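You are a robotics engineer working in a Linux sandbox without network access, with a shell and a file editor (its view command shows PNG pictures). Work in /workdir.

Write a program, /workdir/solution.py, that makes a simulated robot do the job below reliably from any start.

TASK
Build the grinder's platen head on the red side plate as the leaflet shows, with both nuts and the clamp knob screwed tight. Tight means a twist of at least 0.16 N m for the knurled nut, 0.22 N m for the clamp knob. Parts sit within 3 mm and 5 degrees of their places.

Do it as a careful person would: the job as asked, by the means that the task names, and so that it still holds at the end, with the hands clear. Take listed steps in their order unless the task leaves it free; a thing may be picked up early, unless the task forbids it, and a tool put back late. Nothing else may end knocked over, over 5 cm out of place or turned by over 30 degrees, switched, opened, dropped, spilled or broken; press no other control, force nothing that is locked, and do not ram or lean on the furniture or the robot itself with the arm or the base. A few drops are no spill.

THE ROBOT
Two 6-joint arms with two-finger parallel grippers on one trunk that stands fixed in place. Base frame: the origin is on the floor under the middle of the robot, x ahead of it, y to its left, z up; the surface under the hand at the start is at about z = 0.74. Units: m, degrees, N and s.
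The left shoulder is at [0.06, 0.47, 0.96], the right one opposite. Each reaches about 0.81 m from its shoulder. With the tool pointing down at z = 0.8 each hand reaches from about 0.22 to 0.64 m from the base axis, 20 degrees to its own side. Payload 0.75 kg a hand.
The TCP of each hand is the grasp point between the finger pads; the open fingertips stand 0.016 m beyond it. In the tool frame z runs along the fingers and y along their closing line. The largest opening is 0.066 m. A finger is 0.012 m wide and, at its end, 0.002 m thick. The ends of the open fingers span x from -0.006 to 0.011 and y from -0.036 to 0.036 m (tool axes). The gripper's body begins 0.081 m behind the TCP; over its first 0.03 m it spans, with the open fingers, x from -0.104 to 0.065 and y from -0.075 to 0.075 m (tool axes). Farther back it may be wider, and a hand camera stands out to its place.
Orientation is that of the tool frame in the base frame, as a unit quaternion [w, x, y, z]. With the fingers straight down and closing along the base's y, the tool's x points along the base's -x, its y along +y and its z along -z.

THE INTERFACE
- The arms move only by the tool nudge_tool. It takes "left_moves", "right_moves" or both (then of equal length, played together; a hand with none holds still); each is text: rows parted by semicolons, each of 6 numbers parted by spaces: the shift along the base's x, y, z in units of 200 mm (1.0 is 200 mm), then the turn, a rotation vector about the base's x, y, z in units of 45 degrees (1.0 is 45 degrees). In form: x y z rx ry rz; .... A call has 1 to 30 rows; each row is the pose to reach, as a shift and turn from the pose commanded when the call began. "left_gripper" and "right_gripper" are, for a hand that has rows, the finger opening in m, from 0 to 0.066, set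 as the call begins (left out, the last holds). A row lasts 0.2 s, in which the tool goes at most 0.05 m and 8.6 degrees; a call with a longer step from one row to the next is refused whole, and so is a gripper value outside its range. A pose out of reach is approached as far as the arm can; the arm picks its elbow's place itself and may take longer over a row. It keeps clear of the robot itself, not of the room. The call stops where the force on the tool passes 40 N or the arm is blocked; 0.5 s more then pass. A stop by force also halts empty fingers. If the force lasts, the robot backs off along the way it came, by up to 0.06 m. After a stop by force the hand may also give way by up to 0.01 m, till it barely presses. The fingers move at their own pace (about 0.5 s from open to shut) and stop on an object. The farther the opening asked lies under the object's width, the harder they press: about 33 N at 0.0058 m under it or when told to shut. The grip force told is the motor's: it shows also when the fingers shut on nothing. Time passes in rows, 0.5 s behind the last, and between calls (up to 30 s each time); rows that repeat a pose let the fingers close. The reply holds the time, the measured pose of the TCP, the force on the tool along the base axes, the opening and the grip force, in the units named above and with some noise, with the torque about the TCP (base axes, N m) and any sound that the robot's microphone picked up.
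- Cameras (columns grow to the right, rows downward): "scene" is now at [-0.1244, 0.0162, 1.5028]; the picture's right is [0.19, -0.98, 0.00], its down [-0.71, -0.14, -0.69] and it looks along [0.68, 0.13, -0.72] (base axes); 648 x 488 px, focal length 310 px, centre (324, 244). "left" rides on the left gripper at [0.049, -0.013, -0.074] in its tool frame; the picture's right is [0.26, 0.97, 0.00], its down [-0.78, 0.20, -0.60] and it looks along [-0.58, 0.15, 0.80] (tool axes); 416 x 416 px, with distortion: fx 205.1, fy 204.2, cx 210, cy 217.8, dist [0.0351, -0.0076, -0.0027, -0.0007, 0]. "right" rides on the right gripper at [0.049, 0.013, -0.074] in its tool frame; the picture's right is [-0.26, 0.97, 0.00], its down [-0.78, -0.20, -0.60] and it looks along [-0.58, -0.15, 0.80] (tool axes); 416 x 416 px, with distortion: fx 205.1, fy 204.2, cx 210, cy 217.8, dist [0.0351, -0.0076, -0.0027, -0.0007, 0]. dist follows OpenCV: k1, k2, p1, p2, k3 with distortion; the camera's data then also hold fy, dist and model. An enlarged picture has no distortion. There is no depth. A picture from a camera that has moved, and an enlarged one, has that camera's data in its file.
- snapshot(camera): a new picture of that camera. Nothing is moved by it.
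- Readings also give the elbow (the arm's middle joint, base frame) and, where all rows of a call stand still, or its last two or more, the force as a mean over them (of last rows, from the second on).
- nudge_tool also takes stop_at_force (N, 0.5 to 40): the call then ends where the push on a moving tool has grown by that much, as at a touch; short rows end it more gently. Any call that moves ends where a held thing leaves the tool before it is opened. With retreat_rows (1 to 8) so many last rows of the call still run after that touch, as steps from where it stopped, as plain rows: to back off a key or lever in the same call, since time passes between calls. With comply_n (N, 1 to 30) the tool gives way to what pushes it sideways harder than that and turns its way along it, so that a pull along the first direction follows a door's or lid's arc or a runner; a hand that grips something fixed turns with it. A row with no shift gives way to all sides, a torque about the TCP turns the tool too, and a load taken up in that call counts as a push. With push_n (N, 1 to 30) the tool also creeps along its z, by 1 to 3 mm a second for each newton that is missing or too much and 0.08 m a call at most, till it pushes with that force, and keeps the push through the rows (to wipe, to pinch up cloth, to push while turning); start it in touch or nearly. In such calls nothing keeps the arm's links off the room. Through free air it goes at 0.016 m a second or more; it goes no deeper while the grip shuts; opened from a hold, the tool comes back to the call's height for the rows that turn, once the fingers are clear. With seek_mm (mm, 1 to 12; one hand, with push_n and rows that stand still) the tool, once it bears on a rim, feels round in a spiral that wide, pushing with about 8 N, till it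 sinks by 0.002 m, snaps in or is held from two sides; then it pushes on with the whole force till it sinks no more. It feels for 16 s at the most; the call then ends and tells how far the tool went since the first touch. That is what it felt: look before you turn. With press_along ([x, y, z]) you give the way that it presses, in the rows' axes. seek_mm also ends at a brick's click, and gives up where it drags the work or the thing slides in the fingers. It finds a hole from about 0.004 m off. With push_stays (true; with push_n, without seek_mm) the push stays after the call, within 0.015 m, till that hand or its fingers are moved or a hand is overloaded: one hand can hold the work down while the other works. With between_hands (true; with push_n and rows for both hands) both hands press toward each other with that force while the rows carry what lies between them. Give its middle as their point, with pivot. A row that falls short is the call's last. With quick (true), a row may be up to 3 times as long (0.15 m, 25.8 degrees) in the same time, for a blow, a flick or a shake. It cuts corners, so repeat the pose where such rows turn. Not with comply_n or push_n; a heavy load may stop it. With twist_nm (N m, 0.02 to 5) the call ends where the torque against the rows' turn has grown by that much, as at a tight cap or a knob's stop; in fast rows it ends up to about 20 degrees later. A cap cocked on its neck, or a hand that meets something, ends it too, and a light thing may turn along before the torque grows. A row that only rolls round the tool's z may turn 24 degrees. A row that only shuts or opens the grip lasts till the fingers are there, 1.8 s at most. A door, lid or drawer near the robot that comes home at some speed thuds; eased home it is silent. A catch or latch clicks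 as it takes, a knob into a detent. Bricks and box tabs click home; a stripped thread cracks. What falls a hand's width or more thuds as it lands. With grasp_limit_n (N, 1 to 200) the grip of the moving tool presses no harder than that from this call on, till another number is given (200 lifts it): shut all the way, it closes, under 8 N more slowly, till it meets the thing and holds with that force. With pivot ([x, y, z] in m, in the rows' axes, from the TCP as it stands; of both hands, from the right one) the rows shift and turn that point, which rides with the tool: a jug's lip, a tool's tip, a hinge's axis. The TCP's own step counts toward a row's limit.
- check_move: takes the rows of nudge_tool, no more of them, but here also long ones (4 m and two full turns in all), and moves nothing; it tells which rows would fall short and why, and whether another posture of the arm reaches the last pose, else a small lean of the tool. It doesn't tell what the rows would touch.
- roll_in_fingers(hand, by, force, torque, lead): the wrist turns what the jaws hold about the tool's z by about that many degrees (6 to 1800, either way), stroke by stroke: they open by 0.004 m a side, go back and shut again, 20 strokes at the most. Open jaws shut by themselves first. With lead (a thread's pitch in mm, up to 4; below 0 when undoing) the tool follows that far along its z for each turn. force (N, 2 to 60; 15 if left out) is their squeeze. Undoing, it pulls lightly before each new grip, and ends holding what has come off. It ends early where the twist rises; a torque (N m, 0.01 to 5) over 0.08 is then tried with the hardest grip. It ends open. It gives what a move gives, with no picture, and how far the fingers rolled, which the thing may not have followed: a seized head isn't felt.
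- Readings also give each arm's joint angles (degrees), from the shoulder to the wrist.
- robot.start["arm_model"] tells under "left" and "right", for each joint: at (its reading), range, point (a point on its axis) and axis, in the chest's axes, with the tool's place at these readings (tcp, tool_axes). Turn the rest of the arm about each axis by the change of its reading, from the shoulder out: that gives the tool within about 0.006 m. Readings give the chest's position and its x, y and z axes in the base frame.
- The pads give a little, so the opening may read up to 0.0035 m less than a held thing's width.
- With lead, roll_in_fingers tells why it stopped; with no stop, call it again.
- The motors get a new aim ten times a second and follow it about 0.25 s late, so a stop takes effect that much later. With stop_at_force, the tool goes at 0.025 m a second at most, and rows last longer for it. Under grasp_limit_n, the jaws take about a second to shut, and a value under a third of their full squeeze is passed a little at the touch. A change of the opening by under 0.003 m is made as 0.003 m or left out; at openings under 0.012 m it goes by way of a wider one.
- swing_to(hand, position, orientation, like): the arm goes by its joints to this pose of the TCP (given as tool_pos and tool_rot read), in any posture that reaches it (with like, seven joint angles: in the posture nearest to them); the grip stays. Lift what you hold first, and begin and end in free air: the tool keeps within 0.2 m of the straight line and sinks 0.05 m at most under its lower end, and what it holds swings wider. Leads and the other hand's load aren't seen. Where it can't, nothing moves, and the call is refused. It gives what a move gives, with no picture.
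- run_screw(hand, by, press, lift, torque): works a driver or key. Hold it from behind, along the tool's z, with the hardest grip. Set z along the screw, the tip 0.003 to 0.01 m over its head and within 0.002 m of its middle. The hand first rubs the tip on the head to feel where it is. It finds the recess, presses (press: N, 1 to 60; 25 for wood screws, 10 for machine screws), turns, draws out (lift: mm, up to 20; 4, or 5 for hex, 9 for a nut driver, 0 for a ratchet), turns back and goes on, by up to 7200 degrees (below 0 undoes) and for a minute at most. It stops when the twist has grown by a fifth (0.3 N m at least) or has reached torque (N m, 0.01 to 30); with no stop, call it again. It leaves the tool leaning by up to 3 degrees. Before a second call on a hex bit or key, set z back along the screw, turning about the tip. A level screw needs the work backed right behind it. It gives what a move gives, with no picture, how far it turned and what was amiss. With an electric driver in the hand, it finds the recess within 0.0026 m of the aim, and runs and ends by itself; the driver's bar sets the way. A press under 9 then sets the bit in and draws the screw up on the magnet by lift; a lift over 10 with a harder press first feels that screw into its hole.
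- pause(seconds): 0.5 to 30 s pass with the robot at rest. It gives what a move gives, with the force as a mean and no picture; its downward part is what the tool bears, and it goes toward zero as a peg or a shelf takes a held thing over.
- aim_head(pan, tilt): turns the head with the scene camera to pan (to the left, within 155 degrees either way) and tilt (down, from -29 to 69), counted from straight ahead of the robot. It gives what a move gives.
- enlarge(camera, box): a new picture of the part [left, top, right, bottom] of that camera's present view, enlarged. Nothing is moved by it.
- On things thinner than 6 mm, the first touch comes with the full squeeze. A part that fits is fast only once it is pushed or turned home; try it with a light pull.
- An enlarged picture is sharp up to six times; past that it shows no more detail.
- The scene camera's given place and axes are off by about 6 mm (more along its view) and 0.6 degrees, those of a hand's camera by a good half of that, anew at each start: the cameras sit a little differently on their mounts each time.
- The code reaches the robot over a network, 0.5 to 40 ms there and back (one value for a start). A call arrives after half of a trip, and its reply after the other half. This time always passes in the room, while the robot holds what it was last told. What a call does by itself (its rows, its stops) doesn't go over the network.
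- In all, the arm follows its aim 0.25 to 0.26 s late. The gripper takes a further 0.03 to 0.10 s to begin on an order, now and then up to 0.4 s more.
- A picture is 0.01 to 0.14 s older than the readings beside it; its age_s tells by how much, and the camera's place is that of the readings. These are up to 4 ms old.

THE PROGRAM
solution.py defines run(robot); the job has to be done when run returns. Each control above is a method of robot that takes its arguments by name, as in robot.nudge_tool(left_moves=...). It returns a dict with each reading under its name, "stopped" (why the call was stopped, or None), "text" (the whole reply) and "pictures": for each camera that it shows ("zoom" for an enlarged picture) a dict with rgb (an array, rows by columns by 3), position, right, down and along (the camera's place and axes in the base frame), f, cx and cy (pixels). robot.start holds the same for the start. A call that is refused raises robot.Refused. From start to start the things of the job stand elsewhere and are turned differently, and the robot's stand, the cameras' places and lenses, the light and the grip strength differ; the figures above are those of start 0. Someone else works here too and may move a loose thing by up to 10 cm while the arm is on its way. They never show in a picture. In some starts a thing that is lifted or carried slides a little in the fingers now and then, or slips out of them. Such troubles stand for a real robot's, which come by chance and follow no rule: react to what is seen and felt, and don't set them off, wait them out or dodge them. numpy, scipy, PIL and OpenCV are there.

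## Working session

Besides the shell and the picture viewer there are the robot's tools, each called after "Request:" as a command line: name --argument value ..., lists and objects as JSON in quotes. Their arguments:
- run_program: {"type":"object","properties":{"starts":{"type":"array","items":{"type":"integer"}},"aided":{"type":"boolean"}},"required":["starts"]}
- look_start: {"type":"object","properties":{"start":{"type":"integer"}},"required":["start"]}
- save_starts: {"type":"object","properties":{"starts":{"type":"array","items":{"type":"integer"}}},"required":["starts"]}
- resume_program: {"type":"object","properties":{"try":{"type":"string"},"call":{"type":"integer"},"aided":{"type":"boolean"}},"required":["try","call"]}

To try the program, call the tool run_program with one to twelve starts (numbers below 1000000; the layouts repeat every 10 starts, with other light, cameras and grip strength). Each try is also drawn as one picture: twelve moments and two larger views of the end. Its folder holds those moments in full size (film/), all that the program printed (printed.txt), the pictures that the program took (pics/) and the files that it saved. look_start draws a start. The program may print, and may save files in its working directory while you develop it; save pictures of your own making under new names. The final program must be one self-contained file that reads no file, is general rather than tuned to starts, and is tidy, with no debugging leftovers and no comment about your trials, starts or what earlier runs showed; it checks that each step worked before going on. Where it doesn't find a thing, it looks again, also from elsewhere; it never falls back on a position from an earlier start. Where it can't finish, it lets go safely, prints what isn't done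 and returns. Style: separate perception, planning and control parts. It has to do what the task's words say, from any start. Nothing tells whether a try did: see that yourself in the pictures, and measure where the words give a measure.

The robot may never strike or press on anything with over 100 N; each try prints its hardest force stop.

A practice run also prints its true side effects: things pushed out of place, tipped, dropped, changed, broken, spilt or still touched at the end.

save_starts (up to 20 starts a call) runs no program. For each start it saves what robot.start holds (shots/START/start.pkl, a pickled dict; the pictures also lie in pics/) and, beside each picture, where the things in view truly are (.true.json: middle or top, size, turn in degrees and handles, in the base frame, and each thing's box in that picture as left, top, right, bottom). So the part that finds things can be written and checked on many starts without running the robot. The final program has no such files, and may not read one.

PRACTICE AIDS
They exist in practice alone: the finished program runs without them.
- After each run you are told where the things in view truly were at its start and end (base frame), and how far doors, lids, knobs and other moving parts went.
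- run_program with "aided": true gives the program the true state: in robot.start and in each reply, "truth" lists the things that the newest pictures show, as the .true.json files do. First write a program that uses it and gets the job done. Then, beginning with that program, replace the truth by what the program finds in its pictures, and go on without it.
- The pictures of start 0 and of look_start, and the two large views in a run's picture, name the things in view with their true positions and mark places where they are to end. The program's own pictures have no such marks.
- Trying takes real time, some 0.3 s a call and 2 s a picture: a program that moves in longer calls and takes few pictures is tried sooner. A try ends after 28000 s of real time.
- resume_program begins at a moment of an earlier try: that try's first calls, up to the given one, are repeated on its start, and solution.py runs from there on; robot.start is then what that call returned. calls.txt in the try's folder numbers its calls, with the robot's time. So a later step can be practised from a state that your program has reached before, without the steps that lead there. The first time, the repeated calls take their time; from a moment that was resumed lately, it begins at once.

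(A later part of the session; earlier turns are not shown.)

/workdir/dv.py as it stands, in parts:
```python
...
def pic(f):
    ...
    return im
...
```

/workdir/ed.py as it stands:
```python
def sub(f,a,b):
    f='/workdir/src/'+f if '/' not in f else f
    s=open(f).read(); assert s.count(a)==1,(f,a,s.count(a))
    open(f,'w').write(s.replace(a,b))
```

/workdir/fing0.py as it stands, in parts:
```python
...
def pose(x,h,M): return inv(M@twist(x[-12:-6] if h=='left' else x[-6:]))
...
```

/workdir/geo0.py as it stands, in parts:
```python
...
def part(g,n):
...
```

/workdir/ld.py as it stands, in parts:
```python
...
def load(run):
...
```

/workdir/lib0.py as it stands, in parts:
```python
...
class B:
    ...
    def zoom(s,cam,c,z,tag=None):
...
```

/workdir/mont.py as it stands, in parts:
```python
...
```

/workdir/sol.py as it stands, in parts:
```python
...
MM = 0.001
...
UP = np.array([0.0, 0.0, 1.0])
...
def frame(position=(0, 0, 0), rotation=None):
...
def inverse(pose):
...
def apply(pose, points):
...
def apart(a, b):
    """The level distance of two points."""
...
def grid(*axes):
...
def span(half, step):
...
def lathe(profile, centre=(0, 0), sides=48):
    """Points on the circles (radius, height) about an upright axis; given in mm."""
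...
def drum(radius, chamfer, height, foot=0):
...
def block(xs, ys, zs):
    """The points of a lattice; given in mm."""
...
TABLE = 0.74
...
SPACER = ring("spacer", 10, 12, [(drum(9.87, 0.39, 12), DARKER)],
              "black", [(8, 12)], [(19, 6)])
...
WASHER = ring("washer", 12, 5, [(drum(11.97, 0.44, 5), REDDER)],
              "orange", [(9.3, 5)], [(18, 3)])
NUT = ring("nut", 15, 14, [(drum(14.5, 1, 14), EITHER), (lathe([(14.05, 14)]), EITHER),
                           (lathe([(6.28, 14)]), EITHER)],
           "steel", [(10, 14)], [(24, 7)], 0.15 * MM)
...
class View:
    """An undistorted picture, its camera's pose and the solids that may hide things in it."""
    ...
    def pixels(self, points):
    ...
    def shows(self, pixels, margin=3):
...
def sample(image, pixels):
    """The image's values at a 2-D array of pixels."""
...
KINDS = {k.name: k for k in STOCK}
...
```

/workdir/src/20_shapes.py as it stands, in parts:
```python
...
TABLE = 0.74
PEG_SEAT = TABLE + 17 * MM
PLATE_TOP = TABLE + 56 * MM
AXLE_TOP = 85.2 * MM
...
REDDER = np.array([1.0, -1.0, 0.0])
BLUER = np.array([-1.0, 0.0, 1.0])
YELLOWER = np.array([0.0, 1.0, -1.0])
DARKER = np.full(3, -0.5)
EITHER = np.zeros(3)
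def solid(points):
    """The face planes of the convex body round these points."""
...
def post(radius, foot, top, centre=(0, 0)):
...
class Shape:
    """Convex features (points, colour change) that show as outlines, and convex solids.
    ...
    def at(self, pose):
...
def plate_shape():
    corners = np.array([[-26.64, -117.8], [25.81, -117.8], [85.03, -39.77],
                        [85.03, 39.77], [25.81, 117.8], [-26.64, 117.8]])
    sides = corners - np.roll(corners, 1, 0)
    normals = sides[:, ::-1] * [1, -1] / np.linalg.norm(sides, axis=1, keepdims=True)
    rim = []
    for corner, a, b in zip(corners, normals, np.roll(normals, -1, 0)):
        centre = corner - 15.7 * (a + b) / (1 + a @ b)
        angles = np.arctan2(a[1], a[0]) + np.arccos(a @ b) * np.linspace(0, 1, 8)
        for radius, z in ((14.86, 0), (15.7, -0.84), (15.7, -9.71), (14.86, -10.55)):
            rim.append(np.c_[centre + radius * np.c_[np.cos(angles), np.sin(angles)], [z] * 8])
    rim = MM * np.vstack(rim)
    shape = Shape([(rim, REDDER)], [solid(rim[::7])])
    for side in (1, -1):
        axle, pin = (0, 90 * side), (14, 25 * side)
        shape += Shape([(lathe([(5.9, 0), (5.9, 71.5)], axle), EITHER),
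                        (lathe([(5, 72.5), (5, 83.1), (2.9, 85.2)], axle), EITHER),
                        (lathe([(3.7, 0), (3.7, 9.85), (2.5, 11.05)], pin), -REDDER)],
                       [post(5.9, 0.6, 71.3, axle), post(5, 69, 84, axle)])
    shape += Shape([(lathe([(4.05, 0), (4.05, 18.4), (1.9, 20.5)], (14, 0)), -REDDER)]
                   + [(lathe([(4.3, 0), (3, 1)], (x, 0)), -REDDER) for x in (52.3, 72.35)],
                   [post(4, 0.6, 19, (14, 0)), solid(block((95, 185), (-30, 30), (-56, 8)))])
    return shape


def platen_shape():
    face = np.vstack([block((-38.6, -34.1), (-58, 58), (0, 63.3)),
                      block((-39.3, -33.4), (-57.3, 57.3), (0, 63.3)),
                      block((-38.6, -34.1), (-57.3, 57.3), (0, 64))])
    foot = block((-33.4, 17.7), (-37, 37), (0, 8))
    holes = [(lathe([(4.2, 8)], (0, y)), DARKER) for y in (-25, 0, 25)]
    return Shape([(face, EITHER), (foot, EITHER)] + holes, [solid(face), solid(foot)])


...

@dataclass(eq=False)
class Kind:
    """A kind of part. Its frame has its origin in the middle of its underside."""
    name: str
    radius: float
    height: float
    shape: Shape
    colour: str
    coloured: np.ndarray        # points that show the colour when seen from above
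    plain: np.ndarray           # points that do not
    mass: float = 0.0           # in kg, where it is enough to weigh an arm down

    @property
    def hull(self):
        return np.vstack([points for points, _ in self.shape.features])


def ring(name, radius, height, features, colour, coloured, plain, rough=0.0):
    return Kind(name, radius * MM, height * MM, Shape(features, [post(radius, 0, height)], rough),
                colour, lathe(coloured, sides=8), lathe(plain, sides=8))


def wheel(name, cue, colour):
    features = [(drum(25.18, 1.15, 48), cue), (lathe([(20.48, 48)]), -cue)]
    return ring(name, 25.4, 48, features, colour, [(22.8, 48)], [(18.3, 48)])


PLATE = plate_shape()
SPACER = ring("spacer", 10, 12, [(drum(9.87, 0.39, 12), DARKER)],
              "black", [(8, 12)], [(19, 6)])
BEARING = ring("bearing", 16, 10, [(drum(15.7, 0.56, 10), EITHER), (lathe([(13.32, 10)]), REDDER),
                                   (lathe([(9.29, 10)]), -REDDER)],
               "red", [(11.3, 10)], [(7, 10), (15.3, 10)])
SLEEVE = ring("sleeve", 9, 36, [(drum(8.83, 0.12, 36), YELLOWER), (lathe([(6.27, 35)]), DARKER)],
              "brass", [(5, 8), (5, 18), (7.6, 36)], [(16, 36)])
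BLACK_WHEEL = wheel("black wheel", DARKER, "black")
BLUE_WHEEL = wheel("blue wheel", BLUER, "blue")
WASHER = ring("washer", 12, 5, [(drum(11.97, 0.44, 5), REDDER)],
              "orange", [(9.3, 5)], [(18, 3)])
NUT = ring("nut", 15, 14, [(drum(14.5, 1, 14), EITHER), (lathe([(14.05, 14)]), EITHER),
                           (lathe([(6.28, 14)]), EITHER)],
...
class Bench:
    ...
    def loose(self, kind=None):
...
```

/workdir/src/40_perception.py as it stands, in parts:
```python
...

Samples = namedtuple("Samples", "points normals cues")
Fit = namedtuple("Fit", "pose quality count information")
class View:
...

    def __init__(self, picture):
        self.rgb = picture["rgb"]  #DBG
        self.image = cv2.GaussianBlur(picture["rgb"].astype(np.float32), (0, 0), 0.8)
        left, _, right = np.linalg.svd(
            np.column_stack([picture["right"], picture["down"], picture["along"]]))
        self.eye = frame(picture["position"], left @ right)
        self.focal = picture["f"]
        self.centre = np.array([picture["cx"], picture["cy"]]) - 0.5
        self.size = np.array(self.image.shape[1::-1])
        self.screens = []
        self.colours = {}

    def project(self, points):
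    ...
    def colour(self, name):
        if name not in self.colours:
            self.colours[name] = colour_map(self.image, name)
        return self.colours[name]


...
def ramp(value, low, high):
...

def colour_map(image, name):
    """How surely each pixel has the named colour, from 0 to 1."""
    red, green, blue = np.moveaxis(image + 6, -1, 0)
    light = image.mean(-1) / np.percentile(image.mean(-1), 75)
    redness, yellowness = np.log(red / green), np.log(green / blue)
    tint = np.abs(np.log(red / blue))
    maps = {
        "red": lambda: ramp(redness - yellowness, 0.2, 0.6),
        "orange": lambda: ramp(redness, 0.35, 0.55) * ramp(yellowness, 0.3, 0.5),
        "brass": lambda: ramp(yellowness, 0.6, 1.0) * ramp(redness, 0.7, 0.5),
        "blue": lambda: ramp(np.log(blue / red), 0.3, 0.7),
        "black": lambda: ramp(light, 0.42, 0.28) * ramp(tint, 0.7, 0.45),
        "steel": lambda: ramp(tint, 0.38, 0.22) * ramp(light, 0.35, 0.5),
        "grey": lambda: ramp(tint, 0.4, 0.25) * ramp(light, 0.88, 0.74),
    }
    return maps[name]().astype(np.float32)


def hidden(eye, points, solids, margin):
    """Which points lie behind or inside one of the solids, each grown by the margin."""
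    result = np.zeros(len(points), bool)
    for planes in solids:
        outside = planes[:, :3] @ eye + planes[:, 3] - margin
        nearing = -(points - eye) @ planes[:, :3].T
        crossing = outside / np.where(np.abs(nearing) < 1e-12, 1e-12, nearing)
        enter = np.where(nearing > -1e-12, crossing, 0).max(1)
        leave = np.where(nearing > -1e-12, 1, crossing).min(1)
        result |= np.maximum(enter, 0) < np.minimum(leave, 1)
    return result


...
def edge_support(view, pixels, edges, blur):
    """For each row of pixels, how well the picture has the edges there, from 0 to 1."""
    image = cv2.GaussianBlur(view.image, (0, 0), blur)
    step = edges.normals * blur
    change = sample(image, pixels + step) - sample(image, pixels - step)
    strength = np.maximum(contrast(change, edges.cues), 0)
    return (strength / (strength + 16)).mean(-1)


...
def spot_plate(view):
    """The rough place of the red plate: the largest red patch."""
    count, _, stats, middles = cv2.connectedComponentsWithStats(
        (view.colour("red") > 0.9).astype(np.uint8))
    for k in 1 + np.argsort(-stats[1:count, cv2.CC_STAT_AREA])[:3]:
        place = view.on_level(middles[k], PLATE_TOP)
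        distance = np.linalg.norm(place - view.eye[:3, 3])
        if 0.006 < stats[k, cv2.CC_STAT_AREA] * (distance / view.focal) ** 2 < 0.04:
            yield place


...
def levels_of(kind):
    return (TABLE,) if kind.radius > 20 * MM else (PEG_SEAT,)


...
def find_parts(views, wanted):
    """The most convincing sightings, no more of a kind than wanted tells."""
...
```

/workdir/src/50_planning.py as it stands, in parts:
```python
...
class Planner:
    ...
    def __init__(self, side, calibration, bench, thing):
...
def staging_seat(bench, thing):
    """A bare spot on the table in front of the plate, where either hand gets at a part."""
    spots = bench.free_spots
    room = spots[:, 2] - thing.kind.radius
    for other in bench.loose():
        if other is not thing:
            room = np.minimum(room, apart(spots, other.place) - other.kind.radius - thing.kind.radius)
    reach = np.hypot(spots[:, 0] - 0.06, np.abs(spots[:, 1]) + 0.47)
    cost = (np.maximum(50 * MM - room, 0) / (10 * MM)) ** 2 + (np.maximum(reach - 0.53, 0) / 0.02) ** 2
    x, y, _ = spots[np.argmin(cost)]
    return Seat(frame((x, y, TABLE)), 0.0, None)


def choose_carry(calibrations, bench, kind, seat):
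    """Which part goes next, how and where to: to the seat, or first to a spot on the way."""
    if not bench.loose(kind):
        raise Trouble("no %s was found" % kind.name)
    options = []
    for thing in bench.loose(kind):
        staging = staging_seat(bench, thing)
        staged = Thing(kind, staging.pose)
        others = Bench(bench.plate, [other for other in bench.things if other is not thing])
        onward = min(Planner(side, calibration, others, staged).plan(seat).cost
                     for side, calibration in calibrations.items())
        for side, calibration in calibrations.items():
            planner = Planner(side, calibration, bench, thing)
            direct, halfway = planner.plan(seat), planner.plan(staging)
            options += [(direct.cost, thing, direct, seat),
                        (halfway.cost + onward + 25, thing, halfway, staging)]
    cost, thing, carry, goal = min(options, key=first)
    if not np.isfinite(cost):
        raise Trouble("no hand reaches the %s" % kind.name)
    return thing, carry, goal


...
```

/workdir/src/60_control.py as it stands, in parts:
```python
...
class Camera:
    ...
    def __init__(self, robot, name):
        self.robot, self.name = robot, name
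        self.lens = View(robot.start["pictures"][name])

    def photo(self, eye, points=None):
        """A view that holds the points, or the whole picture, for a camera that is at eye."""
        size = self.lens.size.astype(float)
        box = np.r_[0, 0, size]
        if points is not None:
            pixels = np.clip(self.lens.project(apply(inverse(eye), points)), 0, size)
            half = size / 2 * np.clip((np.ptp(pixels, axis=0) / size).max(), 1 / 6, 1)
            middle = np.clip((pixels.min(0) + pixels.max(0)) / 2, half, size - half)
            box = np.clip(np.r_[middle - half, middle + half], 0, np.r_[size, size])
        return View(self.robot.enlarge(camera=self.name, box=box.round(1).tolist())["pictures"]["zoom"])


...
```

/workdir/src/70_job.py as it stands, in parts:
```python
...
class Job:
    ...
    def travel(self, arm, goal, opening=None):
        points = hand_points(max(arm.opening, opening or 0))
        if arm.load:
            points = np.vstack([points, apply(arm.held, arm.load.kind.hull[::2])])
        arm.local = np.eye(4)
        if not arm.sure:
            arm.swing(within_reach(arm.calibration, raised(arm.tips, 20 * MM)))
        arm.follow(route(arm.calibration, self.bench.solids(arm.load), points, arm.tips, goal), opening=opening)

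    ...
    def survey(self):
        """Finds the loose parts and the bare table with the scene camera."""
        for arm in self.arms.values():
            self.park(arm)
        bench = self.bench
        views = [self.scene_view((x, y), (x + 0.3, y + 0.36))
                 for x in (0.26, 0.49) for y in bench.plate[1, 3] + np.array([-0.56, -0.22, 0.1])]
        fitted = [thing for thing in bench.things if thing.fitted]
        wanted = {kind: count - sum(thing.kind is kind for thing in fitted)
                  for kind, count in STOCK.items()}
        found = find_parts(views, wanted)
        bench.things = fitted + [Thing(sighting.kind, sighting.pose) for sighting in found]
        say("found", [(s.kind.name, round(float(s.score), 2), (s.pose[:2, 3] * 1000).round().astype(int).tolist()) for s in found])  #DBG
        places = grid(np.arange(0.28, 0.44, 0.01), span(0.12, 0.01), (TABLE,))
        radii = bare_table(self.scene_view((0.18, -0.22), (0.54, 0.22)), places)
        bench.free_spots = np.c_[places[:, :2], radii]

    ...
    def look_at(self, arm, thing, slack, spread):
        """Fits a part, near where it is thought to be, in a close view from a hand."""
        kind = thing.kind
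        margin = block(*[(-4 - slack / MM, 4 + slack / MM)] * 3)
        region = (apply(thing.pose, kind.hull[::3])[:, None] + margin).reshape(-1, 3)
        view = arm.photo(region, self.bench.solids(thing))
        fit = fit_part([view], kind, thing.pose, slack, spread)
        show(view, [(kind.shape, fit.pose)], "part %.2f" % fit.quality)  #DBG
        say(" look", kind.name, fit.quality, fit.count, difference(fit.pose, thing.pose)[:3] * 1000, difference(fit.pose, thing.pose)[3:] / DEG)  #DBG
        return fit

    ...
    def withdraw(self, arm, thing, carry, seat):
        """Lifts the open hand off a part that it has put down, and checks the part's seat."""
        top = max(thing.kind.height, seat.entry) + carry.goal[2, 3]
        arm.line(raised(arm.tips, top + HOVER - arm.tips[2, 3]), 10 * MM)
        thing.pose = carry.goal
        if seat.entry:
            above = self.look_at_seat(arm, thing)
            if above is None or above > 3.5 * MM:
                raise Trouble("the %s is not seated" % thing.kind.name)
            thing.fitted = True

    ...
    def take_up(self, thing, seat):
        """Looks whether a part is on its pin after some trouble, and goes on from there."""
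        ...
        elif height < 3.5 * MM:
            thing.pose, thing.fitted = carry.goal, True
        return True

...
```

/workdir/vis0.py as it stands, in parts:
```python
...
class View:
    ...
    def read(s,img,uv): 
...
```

```bash
cd /workdir; cat > col2.py <<'E'
from dv import *
import re,collections
G=grid(np.arange(.25,.8,.01),np.arange(-.6,.6,.01),(TABLE,))
def white(v):
    px=v.pixels(G); c=sample(v.image,px[v.shows(px)][None])[0]; c=c[np.argsort(c[:,2])]
    return c[int(.6*len(c)):int(.85*len(c))].mean(0)
S=collections.defaultdict(list)
def add(k,c):
    r,g,b=c; S[k].append(((c.max()-c.min())/(c.max()+10),(g-b)/max(r-b,1),c.mean()/170,(b-r)/(c.max()+10)))
for s in (1,2,3,4,5,6,9):
    d='runs/021_start%d'%s; W={c:white(View(pic(d+'/pics/000_'+c))) for c in ('left','right','scene')}
    L={l['call']:l for l in pickle.load(open(d+'/log.pkl','rb')) if l['what']=='view' and l['tag'].startswith('part')}
    n=collections.Counter()
    for l in open(d+'/log.txt'):
        m=re.search(r'CARRY .* (left|right) cost',l)
        if m: side=m.group(1); k0=0
        m=re.match(r'(\d+)  look (.*?) (\d\.\d+) ',l)
        if m and float(m.group(3))>.8:
            k0+=1
            if k0>1: continue
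            c=int(m.group(1)); kind=KINDS[m.group(2)]; V=L[c]
            im=cv2.imread(d+'/v%04d_part.jpg'%c)[...,::-1].astype(np.float32)*170/W[side]
            def col(P):
                p=apply(inverse(V['eye'])@V['poses'][0],P); px=p[:,:2]/p[:,2:]*V['focal']+V['centre']
                return np.median(sample(im.astype(np.float32),px[None])[0],0)
            add(kind.name,col(kind.coloured))
            if kind in(SPACER,WASHER,NUT): add('wood',col(kind.plain))
    v=View(pic(d+'/pics/000_scene')); 
for k,x in S.items():
    x=np.array(x); print('%-12s n%3d'%(k,len(x)),*['%s %.2f..%.2f'%(n,x[:,i].min(),x[:,i].max()) for i,n in enumerate(('sat','hue','light','blue'))])
# scene zooms
S.clear()
for s in (1,2,3,4,5,6,9):
    d='runs/021_start%d'%s; w=white(View(pic(d+'/pics/000_scene')))
    st=pickle.load(open(sorted(glob.glob(d+'/ck*'))[0],'rb'))
    for f in sorted(glob.glob(d+'/pics/*zoom.json'))[2:8]:
        v=View(pic(f[:-5])); v.eye=st['scene_eye']; im=(v.image*170/w).astype(np.float32)
        for n,t in st['things']:
            kind=KINDS[n]; px=v.pixels(apply(t['pose'],kind.coloured))
            if v.shows(px).all():
                add(n,np.median(sample(im,px[None])[0],0))
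                if kind in(SPACER,WASHER,NUT): add('wood',np.median(sample(im,v.pixels(apply(t['pose'],kind.plain))[None])[0],0))
print()
for k,x in S.items():
    x=np.array(x); print('%-12s n%3d'%(k,len(x)),*['%s %.2f..%.2f'%(n,x[:,i].min(),x[:,i].max()) for i,n in enumerate(('sat','hue','light','blue'))])
E
python3 col2.py
```

```text
spacer       n 16 sat 0.01..0.22 hue -0.83..0.86 light 0.09..0.20 blue -0.22..-0.00
wood         n 33 sat 0.00..0.44 hue 0.04..0.82 light 0.47..0.90 blue -0.44..-0.00
bearing      n 36 sat 0.78..0.92 hue 0.09..0.22 light 0.22..0.42 blue -0.92..-0.78
sleeve       n 18 sat 0.55..0.92 hue 0.62..0.68 light 0.43..0.57 blue -0.92..-0.55
black wheel  n 11 sat 0.02..0.17 hue -4.95..4.11 light 0.15..0.21 blue -0.15..0.07
blue wheel   n  5 sat 0.82..0.87 hue -46.82..-25.47 light 0.19..0.25 blue 0.82..0.87
washer       n  9 sat 0.65..0.83 hue 0.37..0.44 light 0.41..0.61 blue -0.83..-0.65
nut          n  8 sat 0.01..0.19 hue -1.82..0.57 light 0.51..0.93 blue -0.19..0.00
platen       n  5 sat 0.01..0.06 hue 0.64..1.07 light 0.55..0.70 blue -0.06..0.01
clamp knob   n  3 sat 0.11..0.20 hue 0.20..0.41 light 0.19..0.21 blue -0.20..-0.11

black wheel  n 11 sat 0.04..0.10 hue 0.09..0.63 light 0.20..0.23 blue -0.10..-0.04
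nut          n 27 sat 0.05..0.17 hue 0.38..0.53 light 0.67..0.79 blue -0.17..-0.05
wood         n 80 sat 0.26..0.40 hue 0.47..0.63 light 0.67..0.86 blue -0.40..-0.26
sleeve       n 36 sat 0.71..0.90 hue 0.58..0.67 light 0.50..0.65 blue -0.90..-0.71
spacer       n 28 sat 0.12..0.24 hue 0.21..0.62 light 0.14..0.19 blue -0.24..-0.12
washer       n 25 sat 0.66..0.76 hue 0.38..0.42 light 0.49..0.61 blue -0.76..-0.66
clamp knob   n 10 sat 0.05..0.15 hue 0.15..0.48 light 0.23..0.27 blue -0.15..-0.05
bearing      n 50 sat 0.76..0.89 hue 0.13..0.19 light 0.36..0.45 blue -0.89..-0.76
blue wheel   n  9 sat 0.77..0.84 hue -43.26..-34.14 light 0.25..0.30 blue 0.77..0.84
platen       n  3 sat 0.02..0.04 hue 0.64..1.00 light 0.52..0.56 blue -0.04..-0.02
```

```bash
cd /workdir; cp -r src src_021; python3 - <<'E'
from ed import sub
f='20_shapes.py'
s=open('src/'+f).read()
i=s.index('@dataclass(eq=False)\nclass Kind')
s=s[:i]+'''@dataclass(eq=False)
class Kind:
    """A kind of part. Its frame has its origin in the middle of its underside."""
    name: str
    radius: float
    height: float
    shape: Shape
    skin: np.ndarray            # points all over its surface
    colour: str
    coloured: np.ndarray        # points that show the colour when seen from above
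    plain: np.ndarray           # points that do not
    mass: float = 0.0           # in kg, where it is enough to weigh an arm down

    @property
    def middle(self):
        return UP * self.height / 2


def ring(name, radius, height, body, circles, colour, coloured, plain, rough=0.1):
    """A round part that is the same either way up; the circles (radius, cue) are on both ends."""
    faces = [(lathe([(size, z)]), cue) for size, cue in circles for z in (0, height)]
    skin = lathe([(radius, z) for z in np.linspace(0, height, 2 + height // 15)], sides=16)
    return Kind(name, radius * MM, height * MM, Shape([body] + faces, [post(radius, 0, height)], rough * MM),
                skin, colour, lathe(coloured, sides=8), lathe(plain, sides=8))


def wheel(name, cue, colour):
    return ring(name, 25.4, 48, (drum(25.18, 1.15, 48), cue), [(20.48, -cue)],
                colour, [(22.8, 48)], [(18.3, 48)])


PLATE = plate_shape()
SPACER = ring("spacer", 10, 12, (drum(9.93, 0.39, 12), DARKER), [],
              "black", [(8, 12)], [(19, 6)])
BEARING = ring("bearing", 16, 10, (drum(15.86, 0.56, 10), EITHER), [(13.45, REDDER), (9.38, -REDDER)],
               "red", [(11.3, 10)], [(7, 10), (15.3, 10)])
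SLEEVE = ring("sleeve", 9, 36, (drum(8.88, 0.12, 36), YELLOWER), [(6.7, DARKER)],
              "brass", [(5, 8), (5, 18), (7.6, 36)], [(16, 36)], 0.15)
BLACK_WHEEL = wheel("black wheel", DARKER, "black")
BLUE_WHEEL = wheel("blue wheel", BLUER, "blue")
WASHER = ring("washer", 12, 5, (drum(11.95, 0.44, 5), REDDER), [],
              "orange", [(9.3, 5)], [(18, 3)])
NUT = ring("nut", 15, 14, (drum(14.4, 1, 14), EITHER), [(13.84, EITHER), (6.19, EITHER)],
           "steel", [(10, 14)], [(24, 7)], 0.15)
KNOB = Kind("clamp knob", 17 * MM, 77 * MM,
            Shape([(lathe([(16.35, 61), (16.35, 74), (13.85, 77)]), DARKER),
                   (lathe([(8, 0), (8, 62)]), EITHER)],
                  [post(16.4, 60.5, 75), post(8, 0, 62)], 0.25 * MM),
            lathe([(8, 0), (8, 20), (8, 40), (17, 61), (17, 77)], sides=16),
            "black", lathe([(5, 77), (12, 75)], sides=8), lathe([(27, 70)], sides=8))
PLATEN = Kind("platen", 70 * MM, 64 * MM, platen_shape(),
              np.vstack([block((-39.3, -33.4), span(58, 5.8), (0, 32, 64)),
                         block(np.linspace(-33.4, 17.7, 7), span(37, 7.4), (0,))]),
              "grey", block((-37,), (-52, -26, 0, 26, 52), (10, 32, 56)),
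              np.vstack([block((-37,), (-68, 68), (10, 32, 56)),
                         block((-44,), (-40, 0, 40), (-8,))]), 0.55)
STOCK = {SPACER: 2, BEARING: 4, SLEEVE: 2, BLACK_WHEEL: 1, BLUE_WHEEL: 1,
         WASHER: 2, NUT: 2, PLATEN: 1, KNOB: 1}
BOARDS = ((SPACER, BEARING, WASHER, KNOB), (SLEEVE, NUT))       # the parts that stand on pegs


@dataclass(eq=False)
class Thing:
    kind: Kind
    pose: np.ndarray
    state: str = "loose"        # or "fitted", or "lost": then the pose is where it was last

    @property
    def place(self):
        return self.pose[:3, 3]

    @property
    def middle(self):
        return apply(self.pose, self.kind.middle)

    @property
    def skin(self):
        return apply(self.pose, self.kind.skin)

    @property
    def solids(self):
        return self.kind.shape.at(self.pose).solids


@dataclass
class Bench:
    """What is known of the plate, the peg boards and the parts."""
    plate: np.ndarray
    things: list = field(default_factory=list)
    boards: list = field(default_factory=list)      # the solids of the boards
    pegs: list = field(default_factory=list)        # the solids of their pegs
    free_spots: np.ndarray = None       # rows of x, y and the radius of bare table round them

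    def having(self, state, kind=None):
        return [thing for thing in self.things if thing.state == state and kind in (None, thing.kind)]

    def add_boards(self):
        """Notes the boards and pegs, from the parts that stand on them."""
        for kinds in BOARDS:
            pegs = [thing.place[:2] / MM for thing in self.having("loose") if thing.kind in kinds]
            if pegs:
                rim = [lathe([(33, TABLE / MM), (33, BOARD_TOP / MM)], peg, 8) for peg in pegs]
                self.boards.append(solid(np.vstack(rim)))
                self.pegs += [post(5, BOARD_TOP / MM, PEG_TOP / MM, peg) for peg in pegs]

    def fixture(self):
        """The plate with the parts that are on it, in the plate's frame."""
        return sum((thing.kind.shape.at(inverse(self.plate) @ thing.pose)
                    for thing in self.having("fitted")), PLATE)

    def solids(self, without=None):
        """The plate and the parts."""
        return PLATE.at(self.plate).solids + [planes for thing in self.things for planes in thing.solids
                                              if thing is not without and thing.state != "lost"]

    def obstacles(self, without=None):
        return self.solids(without) + self.boards + self.pegs

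    def ground(self, places):
        """The height of what a part would lie on at each of these places."""
        heights = np.full(len(places), TABLE)
        for planes in self.fixture().at(self.plate).solids + self.boards:
            lid = planes[np.argmax(planes[:, 2])]
            walls = planes[np.abs(planes[:, 2]) < 0.1]
            inside = (places[:, :2] @ walls[:, :2].T - lid[3] * walls[:, 2] + walls[:, 3] < 0).all(1)
            heights = np.where(inside, np.maximum(heights, -lid[3]), heights)
        return heights
'''
open('src/'+f,'w').write(s)
sub(f,'PEG_SEAT = TABLE + 17 * MM\n','BOARD_TOP = TABLE + 14 * MM\nPEG_SEAT = TABLE + 17 * MM\nPEG_TOP = TABLE + 30 * MM\n')
sub(f,'''    rim = MM * np.vstack(rim)
    shape = Shape([(rim, REDDER)], [solid(rim[::7])])''','''    rim = MM * np.vstack(rim)
    shape = Shape([(rim, REDDER)], [solid(MM * np.array([[*corner, z] for corner in edge for z in (0, -10.55)]))])''')
sub(f,'''    rim = []
    for corner''','''    rim, edge = [], []
    for corner''')
sub(f,'''        for radius, z in ((14.86, 0), (15.7, -0.84), (15.7, -9.71), (14.86, -10.55)):
            rim.append(np.c_[centre + radius * np.c_[np.cos(angles), np.sin(angles)], [z] * 8])
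    rim = MM * np.vstack(rim)
    shape = Shape([(rim, REDDER)], [solid(MM * np.array([[*corner, z] for corner in edge for z in (0, -10.55)]))])''','''        arc = np.c_[np.cos(angles), np.sin(angles)]
        rim += [np.c_[centre + radius * arc, [z] * 8]
                for radius, z in ((14.86, 0), (15.7, -0.84), (15.7, -9.71), (14.86, -10.55))]
        edge += [np.c_[centre + 15.2 * arc[[0, 2, 5, 7]], [z] * 4] for z in (0, -10.55)]
    shape = Shape([(MM * np.vstack(rim), REDDER)], [solid(MM * np.vstack(edge))])''')
sub(f,"[solid(face), solid(foot)])","[solid(face), solid(foot)], 0.1 * MM)")
f='40_perception.py'
sub(f,'''    def __init__(self, picture):
        self.rgb = picture["rgb"]  #DBG
        self.image = cv2.GaussianBlur(picture["rgb"].astype(np.float32), (0, 0), 0.8)
''','''    def __init__(self, picture, gains=1.0):
        self.rgb = picture["rgb"]  #DBG
        self.image = cv2.GaussianBlur((picture["rgb"] * gains).astype(np.float32), (0, 0), 0.8)
''')
sub(f,'''        self.colours = {}
''','''        self.cache = {}
''')
sub(f,'''        if name not in self.colours:
            self.colours[name] = colour_map(self.image, name)
        return self.colours[name]
''','''        if name not in self.cache:
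            self.cache[name] = colour_map(self.image, name)
        return self.cache[name]

    def blurred(self, blur):
        if blur not in self.cache:
            self.cache[blur] = cv2.GaussianBlur(self.image, (0, 0), blur)
        return self.cache[blur]
''')
sub(f,"    image = cv2.GaussianBlur(view.image, (0, 0), blur)\n    step","    image, step = view.blurred(blur), edges.normals * blur\n    XX")
sub(f,"    XX = edges.normals * blur\n","")
s=open('src/'+f).read()
i=s.index('def colour_map'); j=s.index('def hidden')
s=s[:i]+'''def white_balance(view):
    """The gains of the three colours that make the table a fixed grey."""
    pixels = view.pixels(grid(np.arange(0.25, 0.8, 0.01), span(0.6, 0.01), (TABLE,)))
    colours = sample(view.image, pixels[view.shows(pixels)][None])[0]
    colours = colours[np.argsort(colours[:, 2])]
    return TABLE_GREY / colours[int(0.6 * len(colours)):int(0.85 * len(colours))].mean(0)


def colour_map(image, name):
    """How surely each pixel has the named colour, from 0 to 1."""
    red, green, blue = np.moveaxis(image, -1, 0)
    light, top = image.mean(-1) / TABLE_GREY, image.max(-1) + 10
    warmth = (red - blue) / top
    hue = (green - blue) / np.maximum(red - blue, 1)        # from 0 for red to 1 for yellow
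    maps = {
        "red": lambda: ramp(warmth, 0.35, 0.6) * ramp(hue, 0.35, 0.26),
        "orange": lambda: ramp(warmth, 0.45, 0.6) * ramp(np.abs(hue - 0.4), 0.15, 0.08),
        "brass": lambda: ramp(warmth, 0.45, 0.62) * ramp(hue, 0.48, 0.56),
        "blue": lambda: ramp(warmth, -0.2, -0.5),
        "black": lambda: ramp(light, 0.42, 0.28) * ramp(np.abs(warmth), 0.5, 0.35),
        "steel": lambda: ramp(np.abs(warmth), 0.28, 0.17) * ramp(light, 0.3, 0.45),
        "grey": lambda: ramp(np.abs(warmth), 0.25, 0.15) * ramp(light, 0.86, 0.72),
    }
    return maps[name]().astype(np.float32)


'''+s[j:]
s=s.replace('''Samples = namedtuple''','''TABLE_GREY = 170

Samples = namedtuple''',1)
s=s.replace('''(view.colour("red") > 0.9)''','''(view.colour("red") > 0.6)''')
s=s.replace('''    return (TABLE,) if kind.radius > 20 * MM else (PEG_SEAT,)''','''    return (PEG_SEAT,) if any(kind in kinds for kinds in BOARDS) else (TABLE,)''')
open('src/'+f,'w').write(s)
f='60_control.py'
sub(f,'''        self.lens = View(robot.start["pictures"][name])
''','''        self.lens = View(robot.start["pictures"][name])
        self.gains = white_balance(self.lens)
''')
sub(f,'''        return View(self.robot.enlarge(camera=self.name, box=box.round(1).tolist())["pictures"]["zoom"])''','''        reply = self.robot.enlarge(camera=self.name, box=box.round(1).tolist())
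        return View(reply["pictures"]["zoom"], self.gains)''')
for f in ('50_planning.py','70_job.py','90_dbg.py'):
    s=open('src/'+f).read()
    s=s.replace('.kind.hull[::2]','.kind.skin').replace('kind.hull[::3]','kind.skin').replace('kind.hull','kind.skin')
    s=s.replace('.loose(kind)','.having("loose", kind)').replace('.loose()','.having("loose")')
    s=s.replace('thing.fitted = True','thing.state = "fitted"').replace('thing.pose, thing.fitted = carry.goal, True','thing.pose, thing.state = carry.goal, "fitted"').replace('thing.fitted','thing.state == "fitted"')
    open('src/'+f,'w').write(s)
E
python3 build.py; cat > det1.py <<'E'
from dv import *
ok=0
for d in sorted(glob.glob('shots/1??'))+['runs/021_start%d'%s for s in (7,8)]:
    p=pic(d+'/pics/000_scene'); v=View(p,white_balance(View(p)))
    print(d[-3:],[(x[:2]*1000).round().astype(int).tolist() for x in spot_plate(v)],end=' ')
print()
for s in (1,2,3,4,5,6,9):
    d='runs/021_start%d'%s; g=white_balance(View(pic(d+'/pics/000_scene')))
    st=pickle.load(open(sorted(glob.glob(d+'/ck*'))[0],'rb')); V=[]
    for f in sorted(glob.glob(d+'/pics/*zoom.json'))[2:8]:
        v=View(pic(f[:-5]),g); v.eye=st['scene_eye']; v.screens=PLATE.at(st['plate']).solids; V.append(v)
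    F=find_parts(V,STOCK)
    print(s,len(F),[(f.kind.name[:6],round(float(f.score),2),int(min(apart(f.pose[:3,3],t['pose'][:3,3]) for n,t in st['things'] if n==f.kind.name)*1000)) for f in F[-7:]])
E
python3 det1.py
```

```text
101 [[495, 1]] 102 [[498, 3]] 103 [[485, 91]] 104 [[493, 95]] 105 [[504, -6]] 106 [[501, 102]] 107 [[516, 94]] 108 [[518, 89]] 109 [[481, 102]] 110 [[483, 3]] 111 [[507, 7]] 112 [[499, 7]] 113 [[500, 101]] 114 [[486, 96]] 115 [[502, 4]] 116 [[508, 89]] 117 [[510, 101]] 118 [[502, 101]] 119 [[480, 104]] 120 [[506, -2]] rt7 [[496, 114]] rt8 [[514, 88]] 
1 16 [('bearin', 0.95, 0), ('bearin', 0.91, 0), ('bearin', 0.91, 0), ('platen', 0.88, 0), ('nut', 0.8, 0), ('sleeve', 0.73, 0), ('sleeve', 0.71, 0)]
2 16 [('bearin', 0.88, 0), ('bearin', 0.87, 0), ('sleeve', 0.85, 0), ('nut', 0.85, 0), ('sleeve', 0.81, 0), ('nut', 0.76, 0), ('platen', 0.66, 4)]
3 15 [('bearin', 0.88, 0), ('nut', 0.88, 0), ('bearin', 0.87, 0), ('bearin', 0.86, 0), ('sleeve', 0.82, 0), ('nut', 0.8, 0), ('sleeve', 0.79, 0)]
4 15 [('bearin', 0.88, 0), ('bearin', 0.87, 0), ('nut', 0.87, 0), ('sleeve', 0.87, 0), ('sleeve', 0.85, 0), ('bearin', 0.84, 0), ('nut', 0.72, 0)]
5 16 [('bearin', 0.88, 0), ('bearin', 0.88, 0), ('nut', 0.86, 0), ('sleeve', 0.78, 0), ('platen', 0.76, 5), ('nut', 0.75, 0), ('sleeve', 0.75, 0)]
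6 16 [('bearin', 0.91, 0), ('bearin', 0.88, 0), ('bearin', 0.85, 0), ('sleeve', 0.85, 0), ('sleeve', 0.84, 0), ('nut', 0.74, 0), ('nut', 0.61, 1)]
9 16 [('bearin', 0.89, 0), ('bearin', 0.88, 0), ('bearin', 0.86, 0), ('sleeve', 0.83, 0), ('sleeve', 0.8, 0), ('nut', 0.75, 0), ('platen', 0.73, 0)]
```

```bash
cd /workdir && ls && wc -l src/*.py
```

```text
an1.py
an2.py
an3.py
an4.py
an5.py
an6.py
an7.py
an8.py
ba1.py
ba2.py
build.py
col0.py
col1.py
col2.py
det0.py
det1.py
dv.py
ed.py
fing0.py
geo0.py
kin0.py
kn0.py
kn1.py
ld.py
lib0.py
mont.py
nut0.py
pics
plat0.py
poses0.pkl
rs.py
runs
shots
sol.py
solution.py
src
src_021
start0
vis0.py
x1.py
x2.py
x3.py
x4.py
x5.py
  132 src/10_geometry.py
  250 src/20_shapes.py
  124 src/30_arm_model.py
  358 src/40_perception.py
  194 src/50_planning.py
  154 src/60_control.py
  422 src/70_job.py
   73 src/90_dbg.py
 1707 total
```

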